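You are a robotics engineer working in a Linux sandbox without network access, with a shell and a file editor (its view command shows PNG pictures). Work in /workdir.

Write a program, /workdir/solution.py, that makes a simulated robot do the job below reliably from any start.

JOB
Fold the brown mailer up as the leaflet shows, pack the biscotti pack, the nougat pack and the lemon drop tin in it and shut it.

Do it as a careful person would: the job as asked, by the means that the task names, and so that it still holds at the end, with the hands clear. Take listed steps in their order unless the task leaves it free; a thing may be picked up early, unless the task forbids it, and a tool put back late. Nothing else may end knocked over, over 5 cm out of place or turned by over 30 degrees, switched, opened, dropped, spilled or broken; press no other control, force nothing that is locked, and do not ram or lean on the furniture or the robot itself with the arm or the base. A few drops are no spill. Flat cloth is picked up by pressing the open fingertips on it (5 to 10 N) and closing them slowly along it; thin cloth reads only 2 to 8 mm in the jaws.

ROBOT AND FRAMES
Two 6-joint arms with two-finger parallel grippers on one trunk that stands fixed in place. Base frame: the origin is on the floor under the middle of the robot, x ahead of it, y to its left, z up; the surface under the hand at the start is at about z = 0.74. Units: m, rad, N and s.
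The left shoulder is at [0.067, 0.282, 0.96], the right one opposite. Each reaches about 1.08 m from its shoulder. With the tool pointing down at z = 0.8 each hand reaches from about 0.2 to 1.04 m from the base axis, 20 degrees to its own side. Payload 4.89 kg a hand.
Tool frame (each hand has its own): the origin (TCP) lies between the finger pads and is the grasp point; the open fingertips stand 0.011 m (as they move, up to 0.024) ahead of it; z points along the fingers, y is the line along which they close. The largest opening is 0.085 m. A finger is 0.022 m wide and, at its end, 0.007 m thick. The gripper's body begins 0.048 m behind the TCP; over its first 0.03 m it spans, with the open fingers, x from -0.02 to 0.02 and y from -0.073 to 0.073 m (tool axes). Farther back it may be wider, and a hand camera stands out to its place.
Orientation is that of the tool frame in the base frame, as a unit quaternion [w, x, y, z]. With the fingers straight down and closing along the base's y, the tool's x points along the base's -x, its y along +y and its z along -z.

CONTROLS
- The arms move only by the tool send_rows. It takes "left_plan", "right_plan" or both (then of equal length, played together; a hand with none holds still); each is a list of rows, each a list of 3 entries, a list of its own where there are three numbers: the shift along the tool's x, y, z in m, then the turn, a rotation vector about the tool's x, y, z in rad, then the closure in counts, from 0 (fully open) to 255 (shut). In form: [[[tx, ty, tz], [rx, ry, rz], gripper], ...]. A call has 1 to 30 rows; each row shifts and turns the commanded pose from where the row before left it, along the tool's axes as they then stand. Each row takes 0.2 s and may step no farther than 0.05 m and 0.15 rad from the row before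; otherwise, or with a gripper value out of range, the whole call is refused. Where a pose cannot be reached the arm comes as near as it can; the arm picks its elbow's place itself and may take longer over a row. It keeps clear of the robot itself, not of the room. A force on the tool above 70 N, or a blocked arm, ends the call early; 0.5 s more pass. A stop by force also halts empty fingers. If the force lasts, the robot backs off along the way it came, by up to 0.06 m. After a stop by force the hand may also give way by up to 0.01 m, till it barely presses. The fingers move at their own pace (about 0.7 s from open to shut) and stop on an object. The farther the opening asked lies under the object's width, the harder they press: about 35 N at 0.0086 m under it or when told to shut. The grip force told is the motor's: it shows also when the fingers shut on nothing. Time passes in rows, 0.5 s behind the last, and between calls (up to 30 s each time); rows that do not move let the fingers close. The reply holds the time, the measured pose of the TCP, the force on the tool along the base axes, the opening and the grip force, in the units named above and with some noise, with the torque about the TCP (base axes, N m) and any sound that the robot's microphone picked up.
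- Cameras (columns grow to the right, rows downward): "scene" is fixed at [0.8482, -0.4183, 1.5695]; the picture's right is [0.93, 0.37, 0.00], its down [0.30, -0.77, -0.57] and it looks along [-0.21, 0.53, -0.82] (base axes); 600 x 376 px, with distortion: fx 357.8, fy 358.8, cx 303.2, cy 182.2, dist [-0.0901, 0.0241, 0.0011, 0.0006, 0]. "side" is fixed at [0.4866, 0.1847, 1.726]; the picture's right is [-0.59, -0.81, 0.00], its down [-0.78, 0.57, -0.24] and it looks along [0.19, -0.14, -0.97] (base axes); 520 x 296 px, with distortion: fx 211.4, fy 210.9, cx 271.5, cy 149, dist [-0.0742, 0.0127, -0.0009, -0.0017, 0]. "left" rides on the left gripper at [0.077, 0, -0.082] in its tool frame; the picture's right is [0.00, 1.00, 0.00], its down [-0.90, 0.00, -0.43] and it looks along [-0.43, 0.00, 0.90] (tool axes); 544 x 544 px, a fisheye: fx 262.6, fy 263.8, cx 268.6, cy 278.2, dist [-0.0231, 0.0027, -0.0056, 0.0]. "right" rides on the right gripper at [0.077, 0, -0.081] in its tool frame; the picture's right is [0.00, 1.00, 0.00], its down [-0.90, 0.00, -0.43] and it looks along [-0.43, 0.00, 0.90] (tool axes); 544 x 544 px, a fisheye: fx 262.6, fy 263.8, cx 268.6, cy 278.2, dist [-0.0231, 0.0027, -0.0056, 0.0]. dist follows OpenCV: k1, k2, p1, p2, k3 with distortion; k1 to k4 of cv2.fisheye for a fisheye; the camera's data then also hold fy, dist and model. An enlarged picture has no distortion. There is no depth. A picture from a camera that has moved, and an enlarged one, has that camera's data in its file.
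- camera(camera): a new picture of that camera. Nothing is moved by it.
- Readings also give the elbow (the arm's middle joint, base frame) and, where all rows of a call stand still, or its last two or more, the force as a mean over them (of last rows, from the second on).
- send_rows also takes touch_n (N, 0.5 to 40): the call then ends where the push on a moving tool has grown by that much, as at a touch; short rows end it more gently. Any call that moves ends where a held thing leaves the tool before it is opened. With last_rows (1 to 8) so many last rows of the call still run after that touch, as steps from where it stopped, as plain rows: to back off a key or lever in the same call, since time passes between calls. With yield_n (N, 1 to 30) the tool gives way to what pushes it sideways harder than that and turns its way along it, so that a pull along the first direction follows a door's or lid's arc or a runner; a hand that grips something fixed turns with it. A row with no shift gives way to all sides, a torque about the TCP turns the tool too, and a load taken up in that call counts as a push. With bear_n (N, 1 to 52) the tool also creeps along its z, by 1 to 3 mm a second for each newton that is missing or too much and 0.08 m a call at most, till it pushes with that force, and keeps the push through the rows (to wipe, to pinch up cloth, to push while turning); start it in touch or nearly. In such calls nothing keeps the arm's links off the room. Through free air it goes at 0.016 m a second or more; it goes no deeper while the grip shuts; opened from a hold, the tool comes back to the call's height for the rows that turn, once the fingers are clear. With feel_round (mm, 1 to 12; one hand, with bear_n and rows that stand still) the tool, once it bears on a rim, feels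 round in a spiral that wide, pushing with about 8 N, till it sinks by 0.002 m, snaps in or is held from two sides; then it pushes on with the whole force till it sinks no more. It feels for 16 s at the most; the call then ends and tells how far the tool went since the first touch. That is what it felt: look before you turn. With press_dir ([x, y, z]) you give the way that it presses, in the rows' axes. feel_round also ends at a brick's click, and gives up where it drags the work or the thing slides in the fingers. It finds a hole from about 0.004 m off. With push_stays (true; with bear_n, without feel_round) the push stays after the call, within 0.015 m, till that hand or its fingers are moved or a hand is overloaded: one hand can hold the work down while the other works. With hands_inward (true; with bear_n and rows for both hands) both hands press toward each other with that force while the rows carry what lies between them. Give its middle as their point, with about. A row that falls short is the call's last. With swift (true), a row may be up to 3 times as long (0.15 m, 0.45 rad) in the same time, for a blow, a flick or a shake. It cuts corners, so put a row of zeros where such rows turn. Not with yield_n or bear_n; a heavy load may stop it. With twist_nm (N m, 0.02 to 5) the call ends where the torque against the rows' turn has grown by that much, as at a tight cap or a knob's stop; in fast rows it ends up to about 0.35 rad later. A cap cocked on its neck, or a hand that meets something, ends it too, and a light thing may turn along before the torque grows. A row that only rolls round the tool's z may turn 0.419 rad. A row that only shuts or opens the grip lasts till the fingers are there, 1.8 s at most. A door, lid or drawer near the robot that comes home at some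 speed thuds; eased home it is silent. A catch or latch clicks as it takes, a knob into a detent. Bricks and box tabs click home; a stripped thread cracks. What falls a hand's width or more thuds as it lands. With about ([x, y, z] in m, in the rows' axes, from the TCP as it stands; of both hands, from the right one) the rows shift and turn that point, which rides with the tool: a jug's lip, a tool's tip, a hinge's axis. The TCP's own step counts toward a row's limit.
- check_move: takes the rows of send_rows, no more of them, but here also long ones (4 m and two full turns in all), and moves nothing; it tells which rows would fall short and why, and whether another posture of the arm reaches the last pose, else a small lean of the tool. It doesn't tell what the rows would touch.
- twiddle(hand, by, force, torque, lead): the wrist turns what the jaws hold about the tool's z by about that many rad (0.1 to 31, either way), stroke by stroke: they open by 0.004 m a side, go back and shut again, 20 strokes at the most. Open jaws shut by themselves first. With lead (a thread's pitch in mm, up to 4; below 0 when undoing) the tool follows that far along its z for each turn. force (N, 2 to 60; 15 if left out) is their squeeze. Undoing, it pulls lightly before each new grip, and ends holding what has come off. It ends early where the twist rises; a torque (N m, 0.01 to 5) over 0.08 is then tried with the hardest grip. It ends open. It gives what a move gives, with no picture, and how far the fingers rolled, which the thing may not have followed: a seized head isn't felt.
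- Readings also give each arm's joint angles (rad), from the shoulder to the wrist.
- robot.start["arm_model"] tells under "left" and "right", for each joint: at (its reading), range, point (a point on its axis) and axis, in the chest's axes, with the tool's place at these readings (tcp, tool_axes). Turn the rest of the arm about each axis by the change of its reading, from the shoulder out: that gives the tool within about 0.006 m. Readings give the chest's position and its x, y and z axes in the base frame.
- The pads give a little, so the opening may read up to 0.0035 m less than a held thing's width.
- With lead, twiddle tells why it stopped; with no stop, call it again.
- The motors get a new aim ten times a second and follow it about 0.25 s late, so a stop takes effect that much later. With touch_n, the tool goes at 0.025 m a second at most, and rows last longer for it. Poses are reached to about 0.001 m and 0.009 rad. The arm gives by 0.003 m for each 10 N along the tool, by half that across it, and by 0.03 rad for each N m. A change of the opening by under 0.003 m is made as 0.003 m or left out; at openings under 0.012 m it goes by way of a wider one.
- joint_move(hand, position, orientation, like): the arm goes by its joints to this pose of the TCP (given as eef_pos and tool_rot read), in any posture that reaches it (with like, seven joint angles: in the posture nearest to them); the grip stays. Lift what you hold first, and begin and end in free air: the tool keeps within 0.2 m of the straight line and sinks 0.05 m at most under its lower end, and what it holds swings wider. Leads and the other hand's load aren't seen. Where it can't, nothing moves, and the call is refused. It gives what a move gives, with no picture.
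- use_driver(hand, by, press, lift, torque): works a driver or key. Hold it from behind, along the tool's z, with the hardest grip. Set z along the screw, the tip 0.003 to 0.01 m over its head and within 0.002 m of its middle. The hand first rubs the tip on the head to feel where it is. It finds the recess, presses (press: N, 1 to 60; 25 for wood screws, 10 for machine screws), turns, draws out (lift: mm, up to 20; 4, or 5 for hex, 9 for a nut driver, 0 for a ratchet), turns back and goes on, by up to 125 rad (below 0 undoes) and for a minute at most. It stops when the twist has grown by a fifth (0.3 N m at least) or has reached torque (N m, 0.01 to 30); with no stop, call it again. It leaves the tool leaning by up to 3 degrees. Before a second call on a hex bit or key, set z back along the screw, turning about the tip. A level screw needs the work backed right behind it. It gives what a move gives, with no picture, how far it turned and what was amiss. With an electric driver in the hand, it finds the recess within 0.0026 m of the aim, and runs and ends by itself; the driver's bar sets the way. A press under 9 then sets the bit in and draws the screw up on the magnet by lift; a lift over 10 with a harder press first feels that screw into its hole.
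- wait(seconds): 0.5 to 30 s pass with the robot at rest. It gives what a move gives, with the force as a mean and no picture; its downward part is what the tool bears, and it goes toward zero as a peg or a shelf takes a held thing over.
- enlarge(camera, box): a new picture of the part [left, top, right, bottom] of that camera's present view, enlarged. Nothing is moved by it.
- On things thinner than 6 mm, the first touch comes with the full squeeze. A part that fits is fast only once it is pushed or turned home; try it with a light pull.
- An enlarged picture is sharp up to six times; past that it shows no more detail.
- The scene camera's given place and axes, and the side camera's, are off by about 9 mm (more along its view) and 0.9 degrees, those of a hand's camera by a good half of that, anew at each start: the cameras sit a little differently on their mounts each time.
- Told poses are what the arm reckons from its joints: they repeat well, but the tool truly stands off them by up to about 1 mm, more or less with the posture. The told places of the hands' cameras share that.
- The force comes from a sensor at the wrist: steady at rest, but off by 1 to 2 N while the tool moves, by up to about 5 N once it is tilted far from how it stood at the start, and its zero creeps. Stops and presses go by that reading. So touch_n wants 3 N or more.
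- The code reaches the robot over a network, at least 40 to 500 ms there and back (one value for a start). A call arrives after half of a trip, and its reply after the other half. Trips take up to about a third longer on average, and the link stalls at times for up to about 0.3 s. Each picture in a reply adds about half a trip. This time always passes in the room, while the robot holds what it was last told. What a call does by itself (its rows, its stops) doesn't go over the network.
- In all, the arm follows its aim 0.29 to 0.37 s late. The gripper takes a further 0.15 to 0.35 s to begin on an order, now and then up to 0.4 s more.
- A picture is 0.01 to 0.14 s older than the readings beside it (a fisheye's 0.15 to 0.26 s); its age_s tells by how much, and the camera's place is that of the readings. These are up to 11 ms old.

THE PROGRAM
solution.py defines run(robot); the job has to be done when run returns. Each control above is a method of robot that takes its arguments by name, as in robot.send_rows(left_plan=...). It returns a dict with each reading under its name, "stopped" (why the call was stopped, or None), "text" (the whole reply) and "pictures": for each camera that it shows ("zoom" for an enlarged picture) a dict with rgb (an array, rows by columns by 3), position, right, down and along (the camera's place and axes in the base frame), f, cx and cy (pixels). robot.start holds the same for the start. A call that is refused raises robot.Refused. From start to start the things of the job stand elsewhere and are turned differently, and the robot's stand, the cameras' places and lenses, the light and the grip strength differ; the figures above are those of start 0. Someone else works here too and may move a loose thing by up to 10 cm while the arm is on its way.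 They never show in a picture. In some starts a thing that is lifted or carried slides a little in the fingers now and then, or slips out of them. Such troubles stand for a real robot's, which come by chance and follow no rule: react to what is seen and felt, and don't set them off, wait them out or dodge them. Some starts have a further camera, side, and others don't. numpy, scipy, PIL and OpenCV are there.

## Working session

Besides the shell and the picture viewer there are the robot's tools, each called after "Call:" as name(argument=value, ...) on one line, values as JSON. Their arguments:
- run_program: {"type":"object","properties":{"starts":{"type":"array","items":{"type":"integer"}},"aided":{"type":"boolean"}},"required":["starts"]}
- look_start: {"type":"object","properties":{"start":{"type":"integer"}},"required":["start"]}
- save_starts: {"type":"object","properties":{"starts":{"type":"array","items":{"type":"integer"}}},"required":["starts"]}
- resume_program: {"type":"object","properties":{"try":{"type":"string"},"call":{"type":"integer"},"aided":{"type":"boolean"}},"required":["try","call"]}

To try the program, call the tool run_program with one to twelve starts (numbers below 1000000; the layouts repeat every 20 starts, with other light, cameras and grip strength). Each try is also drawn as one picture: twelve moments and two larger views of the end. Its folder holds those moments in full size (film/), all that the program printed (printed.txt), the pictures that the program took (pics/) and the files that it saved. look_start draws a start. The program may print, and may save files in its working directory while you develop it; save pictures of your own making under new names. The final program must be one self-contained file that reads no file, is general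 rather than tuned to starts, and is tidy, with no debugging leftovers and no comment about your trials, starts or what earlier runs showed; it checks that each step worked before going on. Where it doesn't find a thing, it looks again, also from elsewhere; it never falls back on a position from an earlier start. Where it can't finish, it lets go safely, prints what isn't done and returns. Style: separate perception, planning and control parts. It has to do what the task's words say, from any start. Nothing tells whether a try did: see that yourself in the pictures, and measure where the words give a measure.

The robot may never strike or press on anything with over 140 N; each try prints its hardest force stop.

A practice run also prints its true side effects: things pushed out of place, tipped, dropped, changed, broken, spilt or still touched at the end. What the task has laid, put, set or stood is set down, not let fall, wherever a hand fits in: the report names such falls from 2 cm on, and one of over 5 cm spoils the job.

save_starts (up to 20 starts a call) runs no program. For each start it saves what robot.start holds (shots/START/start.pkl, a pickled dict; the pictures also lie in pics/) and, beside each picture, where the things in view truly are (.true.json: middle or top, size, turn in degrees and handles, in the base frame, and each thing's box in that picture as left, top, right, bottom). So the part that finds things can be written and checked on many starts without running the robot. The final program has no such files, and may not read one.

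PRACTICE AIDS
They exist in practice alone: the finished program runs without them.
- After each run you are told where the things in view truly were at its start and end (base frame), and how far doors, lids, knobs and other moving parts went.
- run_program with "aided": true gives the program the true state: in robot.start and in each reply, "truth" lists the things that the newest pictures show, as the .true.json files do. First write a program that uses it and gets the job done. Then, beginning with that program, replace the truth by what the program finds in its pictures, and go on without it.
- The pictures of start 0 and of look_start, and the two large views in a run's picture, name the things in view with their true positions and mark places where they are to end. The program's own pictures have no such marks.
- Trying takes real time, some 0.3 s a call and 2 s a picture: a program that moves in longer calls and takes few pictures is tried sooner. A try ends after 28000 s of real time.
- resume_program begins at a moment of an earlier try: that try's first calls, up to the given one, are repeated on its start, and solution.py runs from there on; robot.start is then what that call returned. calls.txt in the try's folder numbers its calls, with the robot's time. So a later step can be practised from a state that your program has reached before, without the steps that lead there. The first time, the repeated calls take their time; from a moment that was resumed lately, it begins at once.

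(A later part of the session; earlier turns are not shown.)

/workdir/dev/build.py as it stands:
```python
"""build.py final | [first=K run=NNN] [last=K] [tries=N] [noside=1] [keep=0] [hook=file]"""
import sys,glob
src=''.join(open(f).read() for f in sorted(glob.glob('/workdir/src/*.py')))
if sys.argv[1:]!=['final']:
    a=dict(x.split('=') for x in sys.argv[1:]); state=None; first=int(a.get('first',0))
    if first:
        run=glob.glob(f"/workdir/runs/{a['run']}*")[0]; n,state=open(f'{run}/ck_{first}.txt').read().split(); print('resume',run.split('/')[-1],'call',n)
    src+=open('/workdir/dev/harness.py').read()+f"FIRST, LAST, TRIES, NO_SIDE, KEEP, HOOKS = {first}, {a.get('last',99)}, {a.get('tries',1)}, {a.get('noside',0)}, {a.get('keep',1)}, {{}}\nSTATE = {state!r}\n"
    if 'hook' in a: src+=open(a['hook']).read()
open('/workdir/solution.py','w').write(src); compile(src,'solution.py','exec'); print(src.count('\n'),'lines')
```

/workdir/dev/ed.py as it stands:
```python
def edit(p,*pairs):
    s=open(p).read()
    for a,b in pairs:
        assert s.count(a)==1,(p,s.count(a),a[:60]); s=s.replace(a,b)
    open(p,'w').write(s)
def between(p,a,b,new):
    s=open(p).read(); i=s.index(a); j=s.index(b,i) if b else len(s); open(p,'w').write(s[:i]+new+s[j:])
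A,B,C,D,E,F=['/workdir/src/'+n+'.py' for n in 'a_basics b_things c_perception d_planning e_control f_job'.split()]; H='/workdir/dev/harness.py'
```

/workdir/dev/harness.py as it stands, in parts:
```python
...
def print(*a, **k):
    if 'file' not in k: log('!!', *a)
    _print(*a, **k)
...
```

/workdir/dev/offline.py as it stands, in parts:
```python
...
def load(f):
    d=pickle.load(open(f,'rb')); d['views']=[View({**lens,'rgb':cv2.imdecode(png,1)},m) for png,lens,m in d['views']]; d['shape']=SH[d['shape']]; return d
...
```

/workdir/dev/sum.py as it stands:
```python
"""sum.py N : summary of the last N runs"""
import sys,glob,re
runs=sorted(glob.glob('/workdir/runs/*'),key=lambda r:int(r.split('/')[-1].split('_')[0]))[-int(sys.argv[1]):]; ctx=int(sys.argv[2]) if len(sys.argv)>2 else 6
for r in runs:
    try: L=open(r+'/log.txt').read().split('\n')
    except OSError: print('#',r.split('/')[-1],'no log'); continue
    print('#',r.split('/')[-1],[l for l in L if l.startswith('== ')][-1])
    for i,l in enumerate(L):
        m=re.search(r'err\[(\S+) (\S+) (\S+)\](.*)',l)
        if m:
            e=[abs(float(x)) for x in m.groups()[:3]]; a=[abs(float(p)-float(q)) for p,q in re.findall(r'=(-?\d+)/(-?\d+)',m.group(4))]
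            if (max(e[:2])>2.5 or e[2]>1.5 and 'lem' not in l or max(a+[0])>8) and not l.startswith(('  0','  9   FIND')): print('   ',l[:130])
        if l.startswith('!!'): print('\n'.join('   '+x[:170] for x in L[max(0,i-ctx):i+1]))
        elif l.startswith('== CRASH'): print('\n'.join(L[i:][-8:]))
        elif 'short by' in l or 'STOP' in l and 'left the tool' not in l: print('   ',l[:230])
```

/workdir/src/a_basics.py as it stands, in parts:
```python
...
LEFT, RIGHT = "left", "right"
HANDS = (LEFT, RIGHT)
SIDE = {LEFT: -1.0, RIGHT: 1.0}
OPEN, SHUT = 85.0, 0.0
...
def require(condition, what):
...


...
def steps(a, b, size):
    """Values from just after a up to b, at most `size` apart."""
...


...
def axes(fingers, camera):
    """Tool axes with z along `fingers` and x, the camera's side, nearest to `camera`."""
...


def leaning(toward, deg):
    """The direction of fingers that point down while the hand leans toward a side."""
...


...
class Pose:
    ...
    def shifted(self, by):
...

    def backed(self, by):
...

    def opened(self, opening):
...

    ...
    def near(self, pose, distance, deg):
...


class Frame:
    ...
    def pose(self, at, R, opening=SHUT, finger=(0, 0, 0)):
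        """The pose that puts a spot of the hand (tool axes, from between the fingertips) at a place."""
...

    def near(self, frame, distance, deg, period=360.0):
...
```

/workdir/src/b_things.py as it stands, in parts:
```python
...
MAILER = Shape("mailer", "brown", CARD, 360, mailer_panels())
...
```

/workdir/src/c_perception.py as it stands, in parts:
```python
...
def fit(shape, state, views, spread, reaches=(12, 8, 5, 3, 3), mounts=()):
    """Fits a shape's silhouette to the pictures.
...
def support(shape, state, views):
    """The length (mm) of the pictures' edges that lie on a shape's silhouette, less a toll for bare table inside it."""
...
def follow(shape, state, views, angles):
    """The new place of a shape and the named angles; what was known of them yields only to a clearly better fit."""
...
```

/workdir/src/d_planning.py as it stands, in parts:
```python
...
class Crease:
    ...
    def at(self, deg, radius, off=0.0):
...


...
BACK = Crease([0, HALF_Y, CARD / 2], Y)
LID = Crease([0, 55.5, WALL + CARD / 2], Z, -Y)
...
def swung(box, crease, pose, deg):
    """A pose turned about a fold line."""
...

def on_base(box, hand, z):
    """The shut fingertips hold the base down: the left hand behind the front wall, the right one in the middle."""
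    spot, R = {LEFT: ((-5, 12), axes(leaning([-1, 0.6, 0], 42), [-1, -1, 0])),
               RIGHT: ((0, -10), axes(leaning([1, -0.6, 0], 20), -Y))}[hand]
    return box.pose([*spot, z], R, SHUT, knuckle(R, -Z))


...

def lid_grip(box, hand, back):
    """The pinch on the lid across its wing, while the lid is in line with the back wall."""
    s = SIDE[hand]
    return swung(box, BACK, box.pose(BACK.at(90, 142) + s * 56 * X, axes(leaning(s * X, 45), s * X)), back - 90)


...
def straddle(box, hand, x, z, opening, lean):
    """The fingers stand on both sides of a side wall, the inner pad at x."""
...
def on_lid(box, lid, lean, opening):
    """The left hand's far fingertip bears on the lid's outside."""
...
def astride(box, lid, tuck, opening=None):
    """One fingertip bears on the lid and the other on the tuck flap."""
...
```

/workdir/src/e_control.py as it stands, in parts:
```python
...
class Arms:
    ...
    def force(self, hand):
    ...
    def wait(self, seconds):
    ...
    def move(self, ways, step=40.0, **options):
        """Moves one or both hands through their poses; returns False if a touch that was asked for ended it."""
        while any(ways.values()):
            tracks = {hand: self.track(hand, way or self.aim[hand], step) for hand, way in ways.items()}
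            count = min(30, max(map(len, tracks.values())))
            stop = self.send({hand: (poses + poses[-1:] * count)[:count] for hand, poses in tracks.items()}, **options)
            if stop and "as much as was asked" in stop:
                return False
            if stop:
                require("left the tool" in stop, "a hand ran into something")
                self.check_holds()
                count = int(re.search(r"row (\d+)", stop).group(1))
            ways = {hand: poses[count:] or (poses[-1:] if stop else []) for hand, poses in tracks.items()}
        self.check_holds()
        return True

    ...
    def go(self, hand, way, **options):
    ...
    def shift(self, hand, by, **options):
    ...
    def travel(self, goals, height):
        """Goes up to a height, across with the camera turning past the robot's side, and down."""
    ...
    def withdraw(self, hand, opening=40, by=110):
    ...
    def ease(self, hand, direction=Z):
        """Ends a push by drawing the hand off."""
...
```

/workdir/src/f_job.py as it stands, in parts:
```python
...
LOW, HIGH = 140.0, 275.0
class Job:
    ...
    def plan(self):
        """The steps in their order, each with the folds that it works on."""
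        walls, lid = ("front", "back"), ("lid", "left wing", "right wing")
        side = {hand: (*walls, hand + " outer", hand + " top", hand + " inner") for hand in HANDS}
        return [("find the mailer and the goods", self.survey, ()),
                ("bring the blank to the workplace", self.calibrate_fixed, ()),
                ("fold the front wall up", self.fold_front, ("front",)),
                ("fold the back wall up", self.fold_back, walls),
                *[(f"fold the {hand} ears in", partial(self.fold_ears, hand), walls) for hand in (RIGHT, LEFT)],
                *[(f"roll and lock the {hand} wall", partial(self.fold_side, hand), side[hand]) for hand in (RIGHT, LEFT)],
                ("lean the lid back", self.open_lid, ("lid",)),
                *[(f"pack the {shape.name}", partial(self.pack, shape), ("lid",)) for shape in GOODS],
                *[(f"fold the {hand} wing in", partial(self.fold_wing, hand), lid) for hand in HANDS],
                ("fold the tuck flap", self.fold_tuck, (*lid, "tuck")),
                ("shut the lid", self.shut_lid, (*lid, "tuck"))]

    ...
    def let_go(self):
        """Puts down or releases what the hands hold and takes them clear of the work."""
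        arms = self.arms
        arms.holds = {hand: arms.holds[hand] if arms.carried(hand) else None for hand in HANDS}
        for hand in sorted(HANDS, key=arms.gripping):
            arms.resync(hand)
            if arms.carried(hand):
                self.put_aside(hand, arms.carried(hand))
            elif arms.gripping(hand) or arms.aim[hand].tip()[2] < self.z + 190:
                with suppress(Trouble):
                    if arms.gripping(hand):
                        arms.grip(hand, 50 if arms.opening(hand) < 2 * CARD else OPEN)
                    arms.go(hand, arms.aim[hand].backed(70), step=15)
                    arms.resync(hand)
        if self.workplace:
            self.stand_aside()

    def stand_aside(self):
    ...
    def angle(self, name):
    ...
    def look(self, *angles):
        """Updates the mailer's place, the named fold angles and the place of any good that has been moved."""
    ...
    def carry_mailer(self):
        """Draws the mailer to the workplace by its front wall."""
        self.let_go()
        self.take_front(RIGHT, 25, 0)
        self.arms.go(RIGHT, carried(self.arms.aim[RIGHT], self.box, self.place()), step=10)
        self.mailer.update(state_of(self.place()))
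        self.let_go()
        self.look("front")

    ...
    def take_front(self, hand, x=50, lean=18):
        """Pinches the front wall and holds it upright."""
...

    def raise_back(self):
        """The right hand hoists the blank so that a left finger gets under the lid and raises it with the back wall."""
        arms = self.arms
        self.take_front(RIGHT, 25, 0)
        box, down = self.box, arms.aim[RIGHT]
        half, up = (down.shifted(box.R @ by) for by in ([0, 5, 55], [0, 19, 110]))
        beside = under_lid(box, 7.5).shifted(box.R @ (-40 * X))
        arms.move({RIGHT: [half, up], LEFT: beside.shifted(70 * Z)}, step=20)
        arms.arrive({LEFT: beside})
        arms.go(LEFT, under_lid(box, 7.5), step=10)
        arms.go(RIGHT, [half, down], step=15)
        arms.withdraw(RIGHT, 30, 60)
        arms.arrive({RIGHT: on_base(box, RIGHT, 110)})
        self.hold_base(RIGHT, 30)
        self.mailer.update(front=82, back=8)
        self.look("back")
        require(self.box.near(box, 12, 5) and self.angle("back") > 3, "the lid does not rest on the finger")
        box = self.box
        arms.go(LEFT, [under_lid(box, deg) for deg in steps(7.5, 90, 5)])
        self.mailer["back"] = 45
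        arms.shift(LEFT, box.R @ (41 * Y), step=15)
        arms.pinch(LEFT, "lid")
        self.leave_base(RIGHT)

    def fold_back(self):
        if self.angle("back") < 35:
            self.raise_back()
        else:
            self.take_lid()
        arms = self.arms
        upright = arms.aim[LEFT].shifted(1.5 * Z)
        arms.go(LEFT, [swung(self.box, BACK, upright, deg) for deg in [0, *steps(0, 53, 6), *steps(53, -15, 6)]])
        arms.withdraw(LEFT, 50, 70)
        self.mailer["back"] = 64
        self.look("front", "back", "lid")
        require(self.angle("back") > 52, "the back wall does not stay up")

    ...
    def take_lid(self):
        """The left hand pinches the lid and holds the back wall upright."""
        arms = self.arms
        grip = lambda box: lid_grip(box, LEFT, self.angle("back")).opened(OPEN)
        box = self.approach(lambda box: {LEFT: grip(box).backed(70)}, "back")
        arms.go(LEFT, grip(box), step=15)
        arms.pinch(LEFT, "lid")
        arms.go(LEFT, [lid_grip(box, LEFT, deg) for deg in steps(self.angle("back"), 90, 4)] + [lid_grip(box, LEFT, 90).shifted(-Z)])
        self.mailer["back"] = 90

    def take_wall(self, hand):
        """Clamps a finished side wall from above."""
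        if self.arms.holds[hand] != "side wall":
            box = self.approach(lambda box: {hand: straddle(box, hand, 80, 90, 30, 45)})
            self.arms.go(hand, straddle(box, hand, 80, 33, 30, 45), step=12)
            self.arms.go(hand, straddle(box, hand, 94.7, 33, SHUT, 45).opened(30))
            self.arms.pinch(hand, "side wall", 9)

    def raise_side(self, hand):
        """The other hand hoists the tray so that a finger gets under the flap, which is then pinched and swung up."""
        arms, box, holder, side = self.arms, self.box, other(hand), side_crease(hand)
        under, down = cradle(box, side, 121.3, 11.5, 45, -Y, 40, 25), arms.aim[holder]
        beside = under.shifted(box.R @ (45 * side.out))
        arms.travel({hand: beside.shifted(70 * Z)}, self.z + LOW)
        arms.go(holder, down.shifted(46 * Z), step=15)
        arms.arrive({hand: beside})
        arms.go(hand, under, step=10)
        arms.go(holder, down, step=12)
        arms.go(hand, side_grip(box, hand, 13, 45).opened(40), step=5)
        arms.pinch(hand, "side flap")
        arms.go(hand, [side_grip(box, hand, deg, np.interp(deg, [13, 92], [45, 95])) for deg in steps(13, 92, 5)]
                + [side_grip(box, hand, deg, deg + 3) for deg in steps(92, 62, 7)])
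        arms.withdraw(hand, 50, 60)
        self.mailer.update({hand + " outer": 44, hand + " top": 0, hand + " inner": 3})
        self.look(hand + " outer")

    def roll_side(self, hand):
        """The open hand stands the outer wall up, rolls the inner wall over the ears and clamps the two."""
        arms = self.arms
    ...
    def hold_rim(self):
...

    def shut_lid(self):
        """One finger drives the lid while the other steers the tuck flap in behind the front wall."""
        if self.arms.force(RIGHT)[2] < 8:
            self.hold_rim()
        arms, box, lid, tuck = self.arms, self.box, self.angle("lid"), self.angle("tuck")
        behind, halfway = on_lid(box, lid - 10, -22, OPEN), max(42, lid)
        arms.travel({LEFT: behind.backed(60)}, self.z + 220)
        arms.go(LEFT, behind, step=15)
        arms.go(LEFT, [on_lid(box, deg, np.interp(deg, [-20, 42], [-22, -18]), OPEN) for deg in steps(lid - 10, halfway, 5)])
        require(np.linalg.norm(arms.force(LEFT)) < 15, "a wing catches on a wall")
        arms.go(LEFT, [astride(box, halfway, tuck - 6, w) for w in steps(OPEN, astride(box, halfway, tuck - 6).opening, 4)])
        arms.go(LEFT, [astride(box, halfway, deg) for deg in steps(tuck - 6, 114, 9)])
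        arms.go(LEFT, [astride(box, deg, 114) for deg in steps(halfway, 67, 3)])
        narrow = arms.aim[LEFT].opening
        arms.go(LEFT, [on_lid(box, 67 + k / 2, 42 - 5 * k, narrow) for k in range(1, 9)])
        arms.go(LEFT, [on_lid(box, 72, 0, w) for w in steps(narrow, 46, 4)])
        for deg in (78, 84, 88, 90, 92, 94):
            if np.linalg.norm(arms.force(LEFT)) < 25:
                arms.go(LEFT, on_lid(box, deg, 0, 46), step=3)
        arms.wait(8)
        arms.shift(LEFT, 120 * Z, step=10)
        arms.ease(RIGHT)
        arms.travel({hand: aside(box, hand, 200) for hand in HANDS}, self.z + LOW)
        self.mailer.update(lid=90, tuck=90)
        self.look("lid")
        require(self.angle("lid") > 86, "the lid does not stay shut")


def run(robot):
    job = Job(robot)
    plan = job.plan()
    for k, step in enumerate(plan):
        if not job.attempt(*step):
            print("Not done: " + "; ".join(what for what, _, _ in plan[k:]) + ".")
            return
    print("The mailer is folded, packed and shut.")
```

```bash
cd /workdir && awk '/^== 6/,/^!!/' runs/059_start15/log.txt | head -60 | cut -c1-170; echo; awk '/^== 6/,/^== 7/' runs/059_start12/log.txt | grep -v arrive | sed -n 14,45p | cut -c1-170
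```

```text
== 6 roll and lock the right wall (call 211, 349 s)
212 arrive<travel L[-115 176 162]w85
216   LOOK mai err[0.3 -0.5 -0.1] b=53/54 bare0.01 1.7s
217 take_lid<hold_for_side L[-65 145 121]w85
218 grip<pinch L[-55 139 114]w3
219 take_lid<hold_for_side L[-56 54 142]w3 box[0 -1]0 b=89
220 grip<withdraw R[51 -53 39]w40 box[0 -3]0 f=83
221 withdraw<hold_for_side R[85 -53 144]w40
225   LOOK mai err[0.5 -0.5 -0.2] f=84/83 Rout=0/0 bare0.00 3.2s
226 arrive<travel R[230 -0 91]w40 box[-1 1]0
227 raise_side<fold_side L[-56 56 188]w3 box[-4 0]-1 tilt15 b=72
228 arrive<raise_side R[231 1 21]w40 box[-3 2]0 tilt15
229 raise_side<fold_side R[186 -0 20]w40 box[-6 3]0 tilt15 Rout=4
230 raise_side<fold_side L[-56 60 157]w4 LF[1 4 31] box[-4 0]0 b=76 lid=19 tuck=-3 Rout=7 Rtop=3 Rin=3
231 raise_side<fold_side LF[-0 4 16] R[182 -1 39]w40 b=62 lid=40 tuck=-10 Rout=12 Rtop=7 Rin=6
232 grip<pinch LF[2 4 14] R[180 -0 38]w3 RF[-4 1 0] box[-2 -2]1 Rtop=14 Rin=17
233 raise_side<fold_side LF[1 4 13] R[141 -1 85]w3 box[-4 -3]1 b=60 lid=43 Rout=60 Rtop=1 Rin=4
234 grip<withdraw LF[1 4 13] R[143 -2 88]w51 Rout=48
235 withdraw<raise_side LF[1 4 11] R[167 -9 140]w51 Rout=40
239   LOOK mai err[0.8 -0.7 -0.3] Rout=40/40 bare0.02 1.7s
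240 arrive<roll_side LF[2 3 12] R[255 -0 68]w80 box[-1 1]0
241 roll_side<fold_side LF[1 4 12] R[117 -0 78]w81 RF[1 1 4] box[-1 0]-1 Rout=92 Rtop=41 Rin=17 RfE=100 RbE=95
242 roll_side<fold_side LF[1 4 12] R[110 0 66]w83 RF[-2 -0 6] Rtop=61 Rin=21 RfE=95 RbE=99
243 roll_side<fold_side LF[1 4 11] R[109 1 56]w83 RF[-2 3 6] Rout=81 Rtop=53 Rin=50 RfE=88 RbE=86
244 roll_side<fold_side LF[0 2 7] R[85 1 49]w44 RF[-1 -1 3] box[0 -2]0 b=63 lid=35 tuck=-5 Rout=89 Rin=40 RbE=93 STOP  the held thing left the tool; the commanded pose is
245 roll_side<fold_side LF[1 3 7] R[85 1 47]w44 RF[-1 0 5] Rtop=58
246 roll_side<fold_side LF[-1 3 7] R[85 2 33]w45 RF[5 1 14] Rin=47 RfE=90 RbE=97
247 roll_side<fold_side LF[-2 3 8] R[84 2 21]w48 RF[2 3 17] box[-1 -3]0 Rout=91 Rin=57 RfE=96
248 roll_side<fold_side LF[-2 3 8] R[86 2 20]w46 RF[-2 5 16] Rtop=54 Rin=68 RfE=89 RbE=93
249 roll_side<fold_side LF[-2 3 7] R[88 2 19]w46 RF[-2 4 14] box[0 -4]0 Rout=87 Rin=75 RbE=88
250 roll_side<fold_side LF[1 2 8] R[89 1 19]w45 RF[-8 2 12] box[0 -4]1 lid=32
251 roll_side<fold_side R[91 1 20]w45 box[2 -5]1 tuck=-3 Rtop=51 STOP  the held thing left the tool; the commanded pose is now the measured 
252 roll_side<fold_side LF[3 2 -1] R[92 1 20]w45 RF[-9 -1 11] box[3 -6]1
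253 roll_side<fold_side LF[4 1 0] R[93 1 20]w45 RF[-8 -1 12] box[3 -6]2 lid=30 Rin=78
254 roll_side<fold_side LF[4 -2 1] R[94 4 39]w44 RF[-4 6 12] box[1 -17]-1 lid=27 tuck=2 Rout=84 Rin=62 RbE=86
255 roll_side<fold_side LF[3 -2 1] R[95 3 39]w44 RF[-5 7 11]
256 grip<pinch LF[3 -2 1] R[95 3 39]w44 RF[-5 7 12]
!! While trying to roll and lock the right wall: the right hand missed the side wall.

278 raise_side<fold_side LF[-1 1 4] R[140 -0 84]w3 box[1 -4]0 Rout=64 Rtop=-0 Rin=1
279 grip<withdraw LF[1 1 4] R[141 -0 87]w50 Rout=52
280 withdraw<raise_side R[167 -9 141]w50 Rout=41
284   LOOK mai err[-0.7 0.9 -0.5] Rout=41/41 bare0.01 1.4s
286 roll_side<fold_side LF[-1 1 5] R[117 0 77]w80 RF[-0 -1 4] Rout=90 Rtop=44 Rin=15 RbE=90
287 roll_side<fold_side LF[-1 0 5] R[111 1 63]w80 Rtop=76 Rin=13
288 roll_side<fold_side R[109 0 55]w81 RF[-1 2 6] Rtop=90 Rin=18
289 roll_side<fold_side R[86 1 46]w41 box[1 -1]1 Rout=86 Rtop=81 Rin=43
290 roll_side<fold_side R[84 1 28]w37 Rout=88 Rtop=92 Rin=51
291 roll_side<fold_side R[84 0 13]w37 Rin=59
292 roll_side<fold_side R[87 1 12]w30 box[1 0]1 Rin=65
293 roll_side<fold_side LF[1 1 4] R[89 1 13]w25 RF[-3 -1 0] Rin=72
294 roll_side<fold_side R[93 1 13]w18 box[0 0]1 Rtop=77 Rin=102 STOP  the held thing left the tool; the commanded pose is now the measured 
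295 roll_side<fold_side R[92 -0 13]w18
296 roll_side<fold_side R[94 0 13]w13
297 roll_side<fold_side R[94 0 13]w19
298 roll_side<fold_side R[95 2 33]w19
299 roll_side<fold_side R[95 3 33]w10
300 grip<pinch R[95 3 33]w10
301 grip<withdraw L[-59 57 145]w40
302 withdraw<lock_side L[-123 57 208]w40
303 lock_side<fold_side L[-122 -14 217]w0 b=85
306 lock_side<fold_side L[95 23 69]w0
307 bear<lock_side L[95 23 67]w0 LF[0 1 15] Rtop=79
308 bear<lock_side L[95 23 67]w0 LF[1 -1 23] f=87 Rin=100 NOTE heard: click, click
309 bear<lock_side L[95 22 66]w0 LF[1 0 36] b=87 Rtop=84 Rin=96
310 grip<lock_side LF[-1 -0 34] R[95 2 33]w13 Rtop=95 Rin=86
311 grip<pinch LF[-1 -0 34] R[95 3 33]w10
312 ease<lock_side L[95 23 85]w0
313 lock_side<fold_side L[-33 2 140]w0
== 7 roll and lock the left wall (call 313, 599 s)
```

```bash
cd /workdir && awk '/^== 15/,0' runs/059_start12/log.txt | cut -c1-170; sed -n 5,50p runs/059_start12/log.txt | cut -c1-130 | grep -v LOOK
```

```text
== 15 shut the lid (call 551, 1025 s)
552 arrive<travel L[1 72 204]w85 RF[-1 -2 18] box[0 0]0
553 shut_lid L[-0 48 148]w85 RF[-1 -2 17]
554 shut_lid L[0 -39 132]w85 LF[2 2 3] RF[-0 -2 17] lid=39
555 shut_lid L[0 -22 125]w50 RF[-1 -1 17] nou[-24 -1 25]0
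556 shut_lid L[0 -14 114]w30 LF[1 -2 4] RF[-0 -1 18] lid=43 tuck=119
557 shut_lid L[0 -31 80]w31 LF[1 -3 4] RF[-1 -1 17] lid=66
558 shut_lid L[0 -36 84]w30 LF[2 -0 3] RF[-1 -1 17] lid=71 tuck=103
559 shut_lid L[0 -43 83]w46 LF[1 3 3] RF[-1 -1 17]
560 shut_lid L[0 -46 75]w46 RF[-0 -1 17] lid=78 tuck=100
561 shut_lid L[0 -47 67]w46 RF[-1 -1 18] lid=84 tuck=95
562 shut_lid L[0 -47 62]w46 RF[-0 -1 18] lid=88 tuck=91
563 shut_lid L[0 -47 58]w46 RF[-0 -1 18] lid=91 tuck=89
564 shut_lid L[0 -47 57]w46 LF[0 1 8] RF[-1 -1 17]
565 shut_lid L[0 -46 57]w47 LF[-1 1 11] RF[-0 -1 17]
566 wait<shut_lid LF[-1 1 11] RF[-1 -1 17]
567 shut_lid L[1 -48 172]w46 RF[0 -1 17] b=91
568 ease<shut_lid R[103 -17 86]w0
569 arrive<travel L[-250 -43 198]w0 R[250 -38 201]w0
570 arrive<travel L[-250 -41 200]w0
574   LOOK mai err[-0.8 -1.1 -0.0] lid=86/91 bare0.01 1.8s
!! While trying to shut the lid: the lid does not stay shut.
575 arrive<travel L[-250 -40 200]w85 R[250 -40 200]w85 box[1 1]0
579   LOOK mai err[-0.6 -1.9 0.2] lid=85/91 LW=94/90 RW=85/89 tuck=89/88 bare0.01 6.0s
580 arrive<hold_rim R[104 -15 65]w0 box[1 2]0
581 hold_rim<shut_lid R[103 -14 61]w0
582 bear<hold_rim R[103 -15 58]w0 RF[-0 -2 17]
583 arrive<travel L[1 -40 151]w85 RF[1 -4 18]
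584 shut_lid L[-1 -61 95]w85 RF[0 -5 18]
585 shut_lid L[-1 -65 78]w85 RF[0 -4 18]
586 shut_lid L[-0 -39 51]w42 RF[1 -4 18]
587 shut_lid L[-1 -32 52]w31 LF[-0 -3 3] RF[0 1 16] box[5 18]-7 bis[-20 20 3]-8 nou[-18 20 25]-8 lem[62 10 3]-8
588 shut_lid L[-1 -28 79]w30 RF[1 1 19] box[5 18]-8
589 shut_lid L[-1 -35 84]w30 RF[0 1 17]
590 shut_lid L[-1 -43 83]w46 RF[1 1 17]
591 shut_lid L[-0 -45 75]w46 RF[1 1 17]
592 shut_lid L[-0 -46 67]w46 RF[0 1 16]
593 shut_lid L[-0 -47 61]w46 RF[1 1 17]
594 shut_lid L[-1 -46 58]w46 RF[0 1 17]
595 shut_lid L[-0 -46 57]w46 LF[-0 -0 4] RF[1 1 16]
596 shut_lid L[-0 -45 56]w47 LF[-0 1 8] RF[1 2 17]
597 wait<shut_lid LF[-1 1 8] RF[1 2 17]
598 shut_lid L[-1 -47 172]w46 RF[1 1 17]
599 ease<shut_lid R[103 -15 85]w0
600 arrive<travel L[-251 -38 201]w0 R[250 -41 200]w0
604   LOOK mai err[-0.7 -0.4 0.1] lid=86/92 bare0.01 1.6s
== END (call 604, 1149 s)
  5 feel<survey R[644.5 -116.4 0.0]w0
  6 arrive<travel L[634 285 300]w85 R[634 -135 300]w85
  9 arrive<travel L[634 285 300]w85 R[634 -135 300]w85
 11   FIND mai err[-2.1 0.8 0.4] 0.6s
 11   CALIB err[-0.1 0.9 -0.2] left[0.1 3.7 -3.6 -0.2 0.2 0.6] right[-0.6 0.3 5.5 0.1 -0.2 -0.2]
 15   CALIB err[-0.1 0.9 -0.2] scene[-3.2 -2.1 10.6 0.6 0.9 -0.5] side[0.5 -5.1 3.1 0.0 -0.2 0.1]
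 15   FIND bis err[1.0 0.5 -0.2] 0.4s
 15   FIND nou err[0.4 0.5 -0.2] 0.4s
 15   CONF lem err[0.7 -0.5 0.8]
 15   FIND lem err[0.7 -0.5 0.8] 0.1s
== 1 bring the blank to the workplace (call 15, 21 s)
 16 arrive<travel L[-252 -29 201]w85 R[248 -53 200]w85 box[0 -1]0
 17 arrive<travel L[-251 -27 275]w0 R[206 115 88]w78
 18   CONF lem err[0.2 0.9 0.9]
 19 arrive<travel R[206 114 43]w78
 20 pick<set_up R[206 114 14]w78
 22 grip<clasp R[206 114 5]w50 g0
 23 grip<clasp R[206 114 5]w46 g39
 24   CONF lem err[2.6 -1.2 -1.9]
 25 pick<set_up R[206 114 21]w46 lem[207 114 16]-2
 26 arrive<travel R[330 153 37]w44 lem[333 159 -0]-6 STOP  the held thing left the tool; the commanded pose is now the measured 
!! While trying to bring the blank to the workplace: the lemon drop tin slipped from the right hand.
 27 let_go R[331 153 107]w44
 28 arrive<travel L[-251 -28 200]w85 R[247 -52 200]w85
 32   CONF lem err[0.6 -0.3 1.4]
 32   FIND lem err[0.6 -0.3 1.4] 0.1s
 33 arrive<travel L[-252 -28 200]w85 R[248 -52 200]w85
 34 arrive<travel L[-252 -27 274]w0 R[332 160 87]w78
 35   CONF lem err[0.5 0.5 1.7]
 36 arrive<travel R[333 160 43]w78
 37 pick<set_up R[333 159 13]w78
 39 grip<clasp R[333 159 6]w50 g0
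 40 grip<clasp R[333 159 6]w50 g1 STOP  the held thing left the tool; the commanded pose is now the measured 
 41 grip<clasp R[333 159 5]w46 g5 STOP  the held thing left the tool; the commanded pose is now the measured 
 42 grip<clasp R[333 159 6]w50 g2 STOP  the held thing left the tool; the commanded pose is now the measured 
 43 grip<clasp R[333 159 5]w46 g39
 44   CONF lem err[2.9 -1.2 1.3]
 45 pick<set_up R[333 160 21]w44 lem[341 160 -0]-3 STOP  the held thing left the tool; the commanded pose is now the measured 
!! While trying to bring the blank to the workplace: the lemon drop tin slipped from the right hand.
 46 let_go R[333 159 91]w44
 47 arrive<travel L[-252 -28 200]w85 R[248 -52 200]w85
 52 arrive<travel L[-251 -27 199]w85 R[248 -52 199]w85
 53 arrive<travel L[-252 -28 275]w0 R[332 159 88]w78
 54   CONF lem err[0.3 0.5 -0.8]
```

```bash
cd /workdir && for r in 059_start12 055_start7; do grep -E "raise_side" runs/$r/log.txt | grep -v withdraw | cut -c1-150; grep -E "^ *[0-9]+ raise_back" runs/$r/log.txt | head -3| cut -c1-150; echo; done;  grep -E "^ *[0-9]+ raise_back" runs/059_start15/log.txt | head -3| cut -c1-150; awk '/^!!/{n++} n==2' runs/059_start15/log.txt | head -24 | cut -c1-150; cat dev/evalf.py
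```

```text
272 raise_side<fold_side L[-56 53 188]w3 box[0 3]0 tilt24 b=65
273 arrive<raise_side R[230 0 20]w40
274 raise_side<fold_side R[185 0 20]w40 box[-1 3]-1 tilt23 Rout=3
275 raise_side<fold_side L[-56 54 144]w3 LF[-2 1 6] box[0 -3]0 b=87 lid=3 Rout=8 Rtop=4 Rin=3
276 raise_side<fold_side LF[-1 1 6] R[181 -0 39]w40 box[-1 -3]-1 Rout=14 Rtop=7 Rin=6
278 raise_side<fold_side LF[-1 1 4] R[140 -0 84]w3 box[1 -4]0 Rout=64 Rtop=-0 Rin=1
319 raise_side<fold_side R[96 2 79]w10
320 arrive<raise_side L[-230 -0 20]w40 Lout=-4
321 raise_side<fold_side L[-186 0 21]w40 box[1 0]0 tilt1 Lout=-7
322 raise_side<fold_side R[96 3 33]w10 box[0 0]0 Lout=7 Ltop=4 Lin=3
323 raise_side<fold_side L[-182 0 39]w40 box[0 -1]0 Lout=13 Ltop=6 Lin=6
325 raise_side<fold_side L[-141 0 85]w3 box[0 0]0 Lout=61 Ltop=1 Lin=3
169 raise_back<fold_back L[-82 216 107]w85 R[25 -35 147]w3 box[1 15]0 tilt20 f=70
171 raise_back<fold_back L[-42 216 37]w85 box[2 16]-1 tilt19
172 raise_back<fold_back R[25 -54 37]w3 box[1 0]0 tilt3 f=93

256 raise_side<fold_side L[-57 56 188]w3 box[0 7]0 tilt25 b=65
257 arrive<raise_side R[230 -0 21]w40
258 raise_side<fold_side R[186 0 21]w40 box[-2 6]0 tilt23 Rout=3
259 raise_side<fold_side L[-57 56 143]w3 box[0 1]0 b=88 Rout=8 Rtop=4 Rin=3
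260 raise_side<fold_side R[182 1 39]w40 box[0 0]0 Rout=13 Rtop=7 Rin=6
262 raise_side<fold_side R[141 0 84]w3 box[0 -1]0 lid=3 Rout=62 Rtop=0 Rin=3 RbE=86
301 raise_side<fold_side R[98 1 78]w10 box[3 1]0 tilt1
302 arrive<raise_side L[-230 0 20]w40 Lout=-4
303 raise_side<fold_side L[-186 -0 21]w40 box[4 2]0 tilt1
304 raise_side<fold_side R[98 1 32]w10 box[3 1]0 Lout=7 Ltop=3 Lin=3
305 raise_side<fold_side L[-182 -1 39]w40 box[3 0]0 Lout=12 Ltop=6 Lin=6
307 raise_side<fold_side L[-140 -0 84]w3 box[3 1]0 Lout=60 Ltop=1 Lin=4
152 raise_back<fold_back L[-81 215 106]w85 R[24 -34 147]w3 box[1 18]0 tilt20 f=70
154 raise_back<fold_back L[-43 216 37]w85 box[3 18]-1 tilt20
155 raise_back<fold_back R[24 -52 38]w3 box[1 2]0 tilt3 f=93

123 raise_back<fold_back L[-82 215 107]w85 R[26 -35 148]w3 box[0 15]0 tilt20 f=70
125 raise_back<fold_back L[-43 216 37]w85 box[1 16]-1 tilt20
126 raise_back<fold_back R[26 -53 38]w3 box[0 1]0 tilt3 f=93
!! While trying to roll and lock the right wall: the right hand missed the side wall.
293 grip<let_go L[-56 50 146]w50 RF[-6 4 15] box[1 -44]0 tilt4 lid=23
294 let_go L[-107 52 194]w50 RF[-5 2 15]
295 grip<let_go R[94 -6 48]w85 box[-1 -47]-1 Rout=62 Rtop=31 Rin=62
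296 let_go R[95 -56 92]w85 box[-2 -53]-4 Rout=51 Rtop=27 Rin=50
297 arrive<travel L[-250 -40 200]w85 R[250 -41 201]w85
301   LOOK mai err[0.5 17.0 -0.6] f=65/82 b=74/52 Rout=48/51 Rtop=47/27 Rin=50/50 bare0.03 6.4s
302 arrive<travel L[-246 -60 200]w85 R[252 -20 200]w85 box[0 -17]1
303 arrive<travel R[26 -95 89]w40
307   LOOK mai err[0.9 17.3 -0.5] f=64/82 b=74/52 bare0.03 2.6s
308 take_front<carry_mailer R[24 -70 35]w40 box[-1 -17]1
309 grip<pinch R[24 -69 34]w3 box[-1 -2]1 tilt1 f=63 b=52
310 take_front<carry_mailer R[24 -53 37]w3 box[-1 0]1 tilt2 f=88
311 carry_mailer<set_up R[26 -3 38]w3 box[-3 49]5 tilt2
312 grip<let_go R[24 -53 41]w50 box[-1 0]0 f=83
313 let_go<carry_mailer R[24 -54 111]w50
314 arrive<travel L[-250 -40 200]w85 R[250 -40 200]w85
318   LOOK mai err[0.4 -0.4 0.0] f=83/83 bare0.02 1.4s
319 arrive<travel L[-114 108 194]w85 box[0 0]0
323   LOOK mai err[0.7 -0.4 0.0] b=70/53 bare0.01 1.5s
324 take_lid<hold_for_side L[-65 107 143]w85 box[-1 0]0
325 grip<pinch L[-56 104 134]w3 box[-2 -16]0 tilt3 b=55 lid=18 tuck=-1
326 take_lid<hold_for_side L[-56 55 142]w3 box[-2 -22]0 b=67 lid=22
330   LOOK mai err[0.8 -0.8 0.0] f=83/83 Rout=48/51 bare0.03 4.3s
"""evalf.py glob : replays follow() on stored views"""
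exec(open('/workdir/dev/offline.py').read())
from multiprocessing import Pool
cv2.setNumThreads(1)
def one(f):
    d=load(f); t=d['truth']; t0=time.process_time(); st=follow(MAILER,d['state'],d['views'][:N],d['extra'])
    return f.split('/')[-2][:11]+f[-20:-15],np.hypot(st['x']-t['x'],st['y']-t['y']),abs(wrap(st['yaw']-t['yaw'])),{n:(round(d['state'].get(n,0)),round(st[n]),round(t[n])) for n in d['extra']},time.process_time()-t0
for N in (4,):
    with Pool() as P: R=P.map(one,sorted(f for g in sys.argv[1:] for f in glob.glob(f'/workdir/runs/{g}*/look_*follow_mai.pkl')))
    print(N,len(R),'pos',np.percentile([r[1] for r in R],[50,90,100]),'yaw',np.percentile([r[2] for r in R],[50,90,100]),'t',np.mean([r[4] for r in R]).round(1))
    for r in R:
        if r[1]>2.5 or any(abs(v[1]-v[2])>(14 if 'ear' in n else 5) for n,v in r[3].items()): print('  ',r[0],round(r[1],1),r[3])
```

```bash
cd /workdir
python3 - <<'EOF'
exec(open('dev/ed.py').read())
edit(F,("""    def raise_back(self):""","""    def lower(self, hand, pose):
        \"\"\"Sets the hoisted mailer down by touch; returns False if it lands early, having slid in the fingers.\"\"\"
        self.arms.go(hand, pose.shifted(30 * Z), step=12)
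        self.arms.go(hand, pose, step=2, touch_n=8)
        return self.arms.aim[hand].near(pose, 4, 3) and self.arms.go(hand, pose)

    def raise_back(self):"""),
("""        arms.go(RIGHT, [half, down], step=15)
""","""        arms.go(RIGHT, half, step=15)
        self.lower(RIGHT, down)
"""),
("""        arms.go(holder, down, step=12)
""","""        held_fast = self.lower(holder, down)
"""),
("""        self.look(hand + " outer")

    def roll_side""","""        self.look(hand + " outer")
        require(held_fast, "the mailer has slid in the fingers")

    def roll_side"""),
("""            self.take_lid()
            if self.arms.holds[RIGHT]:
                self.arms.withdraw(RIGHT)
""","""            self.take_front(RIGHT, 25, 0)
            self.take_lid()
            self.arms.withdraw(RIGHT)
"""))
between(F,"    def shut_lid(self):","def run(robot):",'''    def tuck_in(self):
        """One finger drives the lid while the other steers the tuck flap in behind the front wall."""
        arms, box, lid, tuck = self.arms, self.box, self.angle("lid"), self.angle("tuck")
        behind, halfway = on_lid(box, lid - 10, -22, OPEN), max(42, lid)
        arms.travel({LEFT: behind.backed(60)}, self.z + 220)
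        arms.go(LEFT, behind, step=15)
        arms.go(LEFT, [on_lid(box, deg, np.interp(deg, [-20, 42], [-22, -18]), OPEN) for deg in steps(lid - 10, halfway, 5)])
        require(np.linalg.norm(arms.force(LEFT)) < 15, "a wing catches on a wall")
        arms.go(LEFT, [astride(box, halfway, tuck - 6, w) for w in steps(OPEN, astride(box, halfway, tuck - 6).opening, 4)])
        arms.go(LEFT, [astride(box, halfway, deg) for deg in steps(tuck - 6, 114, 9)])
        arms.go(LEFT, [astride(box, deg, 114) for deg in steps(halfway, 67, 3)])
        narrow = arms.aim[LEFT].opening
        arms.go(LEFT, [on_lid(box, 67 + k / 2, 42 - 5 * k, narrow) for k in range(1, 9)])
        arms.go(LEFT, [on_lid(box, 72, 0, w) for w in steps(narrow, 46, 4)])

    def shut_lid(self):
        """Presses the lid home and looks at it from behind, where a gap at its front edge shows."""
        arms, box = self.arms, self.box
        if arms.force(RIGHT)[2] < 8:
            self.hold_rim()
        if self.angle("lid") < 66:
            self.tuck_in()
        else:
            arms.travel({LEFT: on_lid(box, 58, 0, 46)}, self.z + 220)
        for deg in (78, 84, 88, 90, 92, 94):
            if np.linalg.norm(arms.force(LEFT)) < 25:
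                arms.go(LEFT, on_lid(box, deg, 0, 46), step=3)
        arms.wait(8)
        arms.shift(LEFT, 120 * Z, step=10)
        arms.ease(RIGHT)
        arms.travel({hand: behind_corner(box, hand) for hand in HANDS}, self.z + LOW)
        self.mailer.update(lid=90, tuck=90)
        self.look("lid", "tuck")
        require(self.angle("lid") > 85 and self.angle("tuck") > 78, "the lid does not stay shut")
        self.stand_aside()


''')
edit(D,('''def on_base(box''','''def behind_corner(box, hand):
    """Where a hand's camera sees the shut lid's front edge against the table."""
    return box.pose([SIDE[hand] * 170, 130, 110], axes(-Z, SIDE[hand] * X))


def on_base(box'''))
edit(E,("""        while any(ways.values()):
            tracks""","""        for calls in itertools.count():
            if not any(ways.values()):
                break
            require(calls < 20, "a move does not come to its end")
            tracks"""))
EOF
cat dev/offline.py; cat > tmp/ev1.py <<'EOF'
exec(open('/workdir/dev/offline.py').read())
for n in (265,301,354):
    d=load(f'/workdir/runs/059_start15/look_{n:04d}_follow_mai.pkl'); t=d['truth']; tt={**d['state'],**t}
    for ex in (d['extra'],('lid',)+d['extra']):
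        st=follow(MAILER,d['state'],d['views'],ex)
        print(n,round(np.hypot(st['x']-t['x'],st['y']-t['y']),1),{k:(round(st[k]),round(t[k])) for k in ex},round(support(MAILER,st,d['views'])),round(support(MAILER,tt,d['views'])), fit(MAILER,st,d['views'],dict(x=6,y=6,yaw=2))[2])
EOF
python3 tmp/ev1.py
```

```text
"""offline helpers (dev only)"""
import json,glob,pickle,time,sys
for _f in sorted(glob.glob('/workdir/src/[a-d]_*.py')): exec(open(_f).read())
np.set_printoptions(precision=1,suppress=True,linewidth=200)
def pic(path):
    d=json.load(open(path+'.json')); d['rgb']=cv2.imread(path+'.png')[:,:,::-1].copy(); return d
def truth0(s):
    T={}
    for f in glob.glob(f'/workdir/shots/{s%20}/pics/*.true.json'):
        for t in json.load(open(f))['things']: T[t['name'].replace('brown mailer','mailer')]=t
    return T
def err(st,t,per=360): return np.array([st['x']-t['centre'][0]*1000,st['y']-t['centre'][1]*1000,wrap(st['yaw']-t['yaw'],per)])
def draw(v,items,reach=4,zoom=1):
    im=cv2.resize(v.lens['rgb'][:,:,::-1],None,fx=zoom,fy=zoom,interpolation=cv2.INTER_CUBIC); P=lambda p:tuple(np.round(((p+.5)*zoom-.5)*8).astype(int).tolist())
    for sh,st in items:
        m=cv2.resize(v.cover(sh,st),None,fx=zoom,fy=zoom,interpolation=cv2.INTER_NEAREST); cv2.drawContours(im,cv2.findContours(m,cv2.RETR_LIST,cv2.CHAIN_APPROX_NONE)[0],-1,(0,255,0),1)
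        for p in v.edges(sh,st,reach)[2]: cv2.circle(im,P(p),8,(0,0,255),-1,shift=3)
    return im
SH={s.name:s for s in (MAILER,)+GOODS}
def load(f):
    d=pickle.load(open(f,'rb')); d['views']=[View({**lens,'rgb':cv2.imdecode(png,1)},m) for png,lens,m in d['views']]; d['shape']=SH[d['shape']]; return d
def crop(v,im,p,r,size=300,zoom=1):
    c=(v.project(np.array(p,float))+.5)*zoom-.5; h=r*v.scale(np.array(p,float))*zoom; k=size/2/h
    return cv2.warpAffine(im,np.array([[k,0,size/2-k*c[0]],[0,k,size/2-k*c[1]]]),(size,size))
def grid(ims,cols):
    ims=ims+[ims[0]*0]*(-len(ims)%cols); cv2.imwrite('/workdir/tmp/a.png',np.vstack([np.hstack(ims[i:i+cols]) for i in range(0,len(ims),cols)]))
265 20.2 {'front': (62, 82), 'back': (85, 62), 'right outer': (50, 51), 'right top': (45, 31), 'right inner': (48, 45)} 1132 2282 0.8311688311688312
265 0.6 {'lid': (24, 23), 'front': (83, 82), 'back': (61, 62), 'right outer': (49, 51), 'right top': (45, 31), 'right inner': (28, 45)} 2462 2282 0.8621553884711779
301 17.0 {'front': (65, 82), 'back': (74, 52), 'right outer': (48, 51), 'right top': (47, 27), 'right inner': (50, 50)} 1029 2203 0.8206686930091185
301 1.2 {'lid': (24, 22), 'front': (83, 82), 'back': (51, 52), 'right outer': (48, 51), 'right top': (46, 27), 'right inner': (24, 50)} 2330 2203 0.8358413132694938
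354 17.3 {'front': (65, 83), 'back': (75, 53), 'right outer': (49, 51), 'right top': (46, 26), 'right inner': (50, 50)} 1168 2395 0.8372703412073491
354 0.8 {'lid': (24, 22), 'front': (83, 83), 'back': (52, 53), 'right outer': (48, 51), 'right top': (49, 26), 'right inner': (24, 50)} 2465 2395 0.8822085889570552
```

```bash
cd /workdir && python3 - <<'EOF'
exec(open('dev/ed.py').read())
edit(F,("""walls, lid = ("front", "back"), (""","""walls, lid = ("lid", "front", "back"), ("""),
("""        arms = self.arms
        grip = lambda box: lid_grip(box, LEFT, self.angle("back")).opened(OPEN)
""","""        arms = self.arms
        grip = lambda box: lid_grip(box, LEFT, self.angle("back"), self.angle("lid")).opened(OPEN)
"""),
("""        arms.go(LEFT, [lid_grip(box, LEFT, deg) for deg in steps(self.angle("back"), 90, 4)] + [lid_grip(box, LEFT, 90).shifted(-Z)])
        self.mailer["back"] = 90
""","""        way = np.linspace([self.angle("back"), self.angle("lid")], [90, 0], 10)
        arms.go(LEFT, [lid_grip(box, LEFT, *stage) for stage in way] + [lid_grip(box, LEFT, 90, 0).shifted(-Z)])
        self.mailer.update(back=90, lid=0)
"""),
("""{hand: straddle(box, hand, 80, 90, 30, 45)})""","""{hand: straddle(box, hand, 80, 90, 30, 45)}, "lid")"""))
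edit(D,('''def lid_grip(box, hand, back):
    """The pinch on the lid across its wing, while the lid is in line with the back wall."""
    s = SIDE[hand]
    return swung(box, BACK, box.pose(BACK.at(90, 142) + s * 56 * X, axes(leaning(s * X, 45), s * X)), back - 90)
''','''def lid_grip(box, hand, back, lid):
    """The pinch on the lid across its wing."""
    s = SIDE[hand]
    upright = box.pose(BACK.at(90, 142) + s * 56 * X, axes(leaning(s * X, 45), s * X))
    return swung(box, BACK, swung(box, LID, upright, lid), back - 90)
'''))
EOF
python3 dev/build.py tries=4 && python3 dev/smoke.py 12 0 2>&1 | tail -3;  python3 dev/smoke.py 3 0.02 2>&1 | tail -2; python3 dev/build.py first=6 run=059_start15 tries=4
```

```text
1808 lines
301 calls 
== END (call 512, 0 s)
248 calls 
== FAILED 7
resume 059_start15 call 211
1808 lines
```

Call:
resume_program(try="059_start15", call=211, aided=true)

```text
start 15: the program ran to its end; ended at 928 s after 363 calls; force stops 0; side effects: none; picture: runs/060_start15/film.png
truly, at the start (base frame, m): brown mailer middle [0.473, -0.095, 0.741], turned -105.0 degrees; biscotti pack middle [0.702, 0.121, 0.751], turned -148.0 degrees; brown mailer inside top [0.477, -0.096, 0.743], turned -105.0 degrees; nougat pack middle [0.598, 0.169, 0.749], turned -84.0 degrees; lemon drop tin middle [0.701, -0.291, 0.75], turned 170.0 degrees; brown mailer left inner wall middle [0.523, 0.09, 0.741], turned to 0.0 degrees (shut 90.0, open 0.0); brown mailer left wall top middle [0.515, 0.059, 0.741], turned to 0.0 degrees (shut 90.0, open 0.0); brown mailer left outer wall middle [0.506, 0.028, 0.741], turned to -0.0 degrees (shut 90.0, open 0.0); brown mailer left back ear middle [0.583, -0.002, 0.741], turned to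 0.0 degrees (shut 90.0, open 0.0); brown mailer left front ear middle [0.425, 0.041, 0.741], turned to -0.0 degrees (shut 90.0, open 0.0); brown mailer right lid wing middle [0.604, -0.243, 0.741], turned to 0.0 degrees (shut 90.0, open 0.0); brown mailer right back ear middle [0.521, -0.231, 0.741], turned to 0.0 degrees (shut 90.0, open 0.0); brown mailer right inner wall middle [0.423, -0.28, 0.741], turned to 0.0 degrees (shut 90.0, open 0.0); brown mailer right wall top middle [0.431, -0.249, 0.741], turned to 0.0 degrees (shut 90.0, open 0.0); brown mailer left lid wing middle [0.661, -0.034, 0.741], turned to 0.0 degrees (shut 90.0, open 0.0); brown mailer right outer wall middle [0.44, -0.218, 0.741], turned to -0.0 degrees (shut 90.0, open 0.0)
truly, at the end (base frame, m): brown mailer middle [0.5, -0.003, 0.741], turned -90.0 degrees; biscotti pack middle [0.498, 0.02, 0.754], turned 90.0 degrees; brown mailer inside top [0.504, -0.003, 0.743], turned -90.0 degrees; nougat pack middle [0.498, 0.02, 0.774], turned -90.0 degrees; lemon drop tin middle [0.5, -0.062, 0.753], turned -146.0 degrees; brown mailer left wall top middle [0.499, 0.093, 0.799], turned to 92.2 degrees (shut 90.0, open 0.0); brown mailer right wall top middle [0.501, -0.098, 0.799], turned to 92.7 degrees (shut 90.0, open 0.0); brown mailer left front ear middle [0.468, 0.092, 0.769], turned to 89.5 degrees (shut 90.0, open 0.0); brown mailer left outer wall middle [0.499, 0.096, 0.771], turned to 89.5 degrees (shut 90.0, open 0.0); brown mailer right outer wall middle [0.501, -0.101, 0.771], turned to 89.5 degrees (shut 90.0, open 0.0); brown mailer left lid wing middle [0.5, 0.085, 0.776], turned to 89.1 degrees (shut 90.0, open 0.0); brown mailer left inner wall middle [0.499, 0.089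, 0.771], turned to 87.1 degrees (shut 90.0, open 0.0); brown mailer right lid wing middle [0.501, -0.09, 0.776], turned to 88.9 degrees (shut 90.0, open 0.0); brown mailer right inner wall middle [0.501, -0.094, 0.771], turned to 86.6 degrees (shut 90.0, open 0.0); brown mailer left back ear middle [0.529, 0.093, 0.769], turned to 89.5 degrees (shut 90.0, open 0.0); brown mailer right back ear middle [0.53, -0.097, 0.769], turned to 89.5 degrees (shut 90.0, open 0.0)
truly, parts that move: brown mailer left inner wall turns from 90 (shut) to 0 (open) degrees: 0 at the start, -1.1 to 108.2 on the way, 87.1 at the end; brown mailer left wall top turns from 90 (shut) to 0 (open) degrees: 0 at the start, -1.5 to 98.1 on the way, 92.2 at the end; brown mailer left outer wall turns from 90 (shut) to 0 (open) degrees: -0 at the start, -6.6 to 90.4 on the way, 89.5 at the end; brown mailer left back ear turns from 90 (shut) to 0 (open) degrees: 0 at the start, -0.8 to 149 on the way, 89.5 at the end; brown mailer left front ear turns from 90 (shut) to 0 (open) degrees: -0 at the start, -7.2 to 150 on the way, 89.5 at the end; brown mailer right lid wing turns from 90 (shut) to 0 (open) degrees: 0 at the start, 0 to 150.3 on the way, 88.9 at the end; brown mailer right back ear turns from 90 (shut) to 0 (open) degrees: 0 at the start, -0.8 to 144.2 on the way, 89.5 at the end; brown mailer right inner wall turns from 90 (shut) to 0 (open) degrees: 0 at the start, 0 to 110.8 on the way, 86.6 at the end
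While trying to roll and lock the right wall: the mailer has slid in the fingers.
```

```bash
cd /workdir && python3 dev/sum.py 1 5
```

```text
# 060_start15 == END (call 574, 928 s)
   237 grip<pinch R[181 -0 38]w3 RF[-4 1 1] box[-6 -4]0 Rout=10 Rtop=15 Rin=18
   238 raise_side<fold_side R[142 1 86]w3 RF[1 -1 4] box[-8 -5]0 Rout=56 Rtop=4 Rin=6
   239 grip<withdraw R[143 0 89]w51 box[-7 -4]0 Rout=44
   240 withdraw<raise_side R[168 -9 141]w51 Rout=37
   244   LOOK mai err[1.0 -0.3 -0.1] Rout=40/37 bare0.00 1.7s
   !! While trying to roll and lock the right wall: the mailer has slid in the fingers.
    323   LOOK mai err[1.5 1.0 0.4] Lout=40/51 bare0.00 1.7s
```

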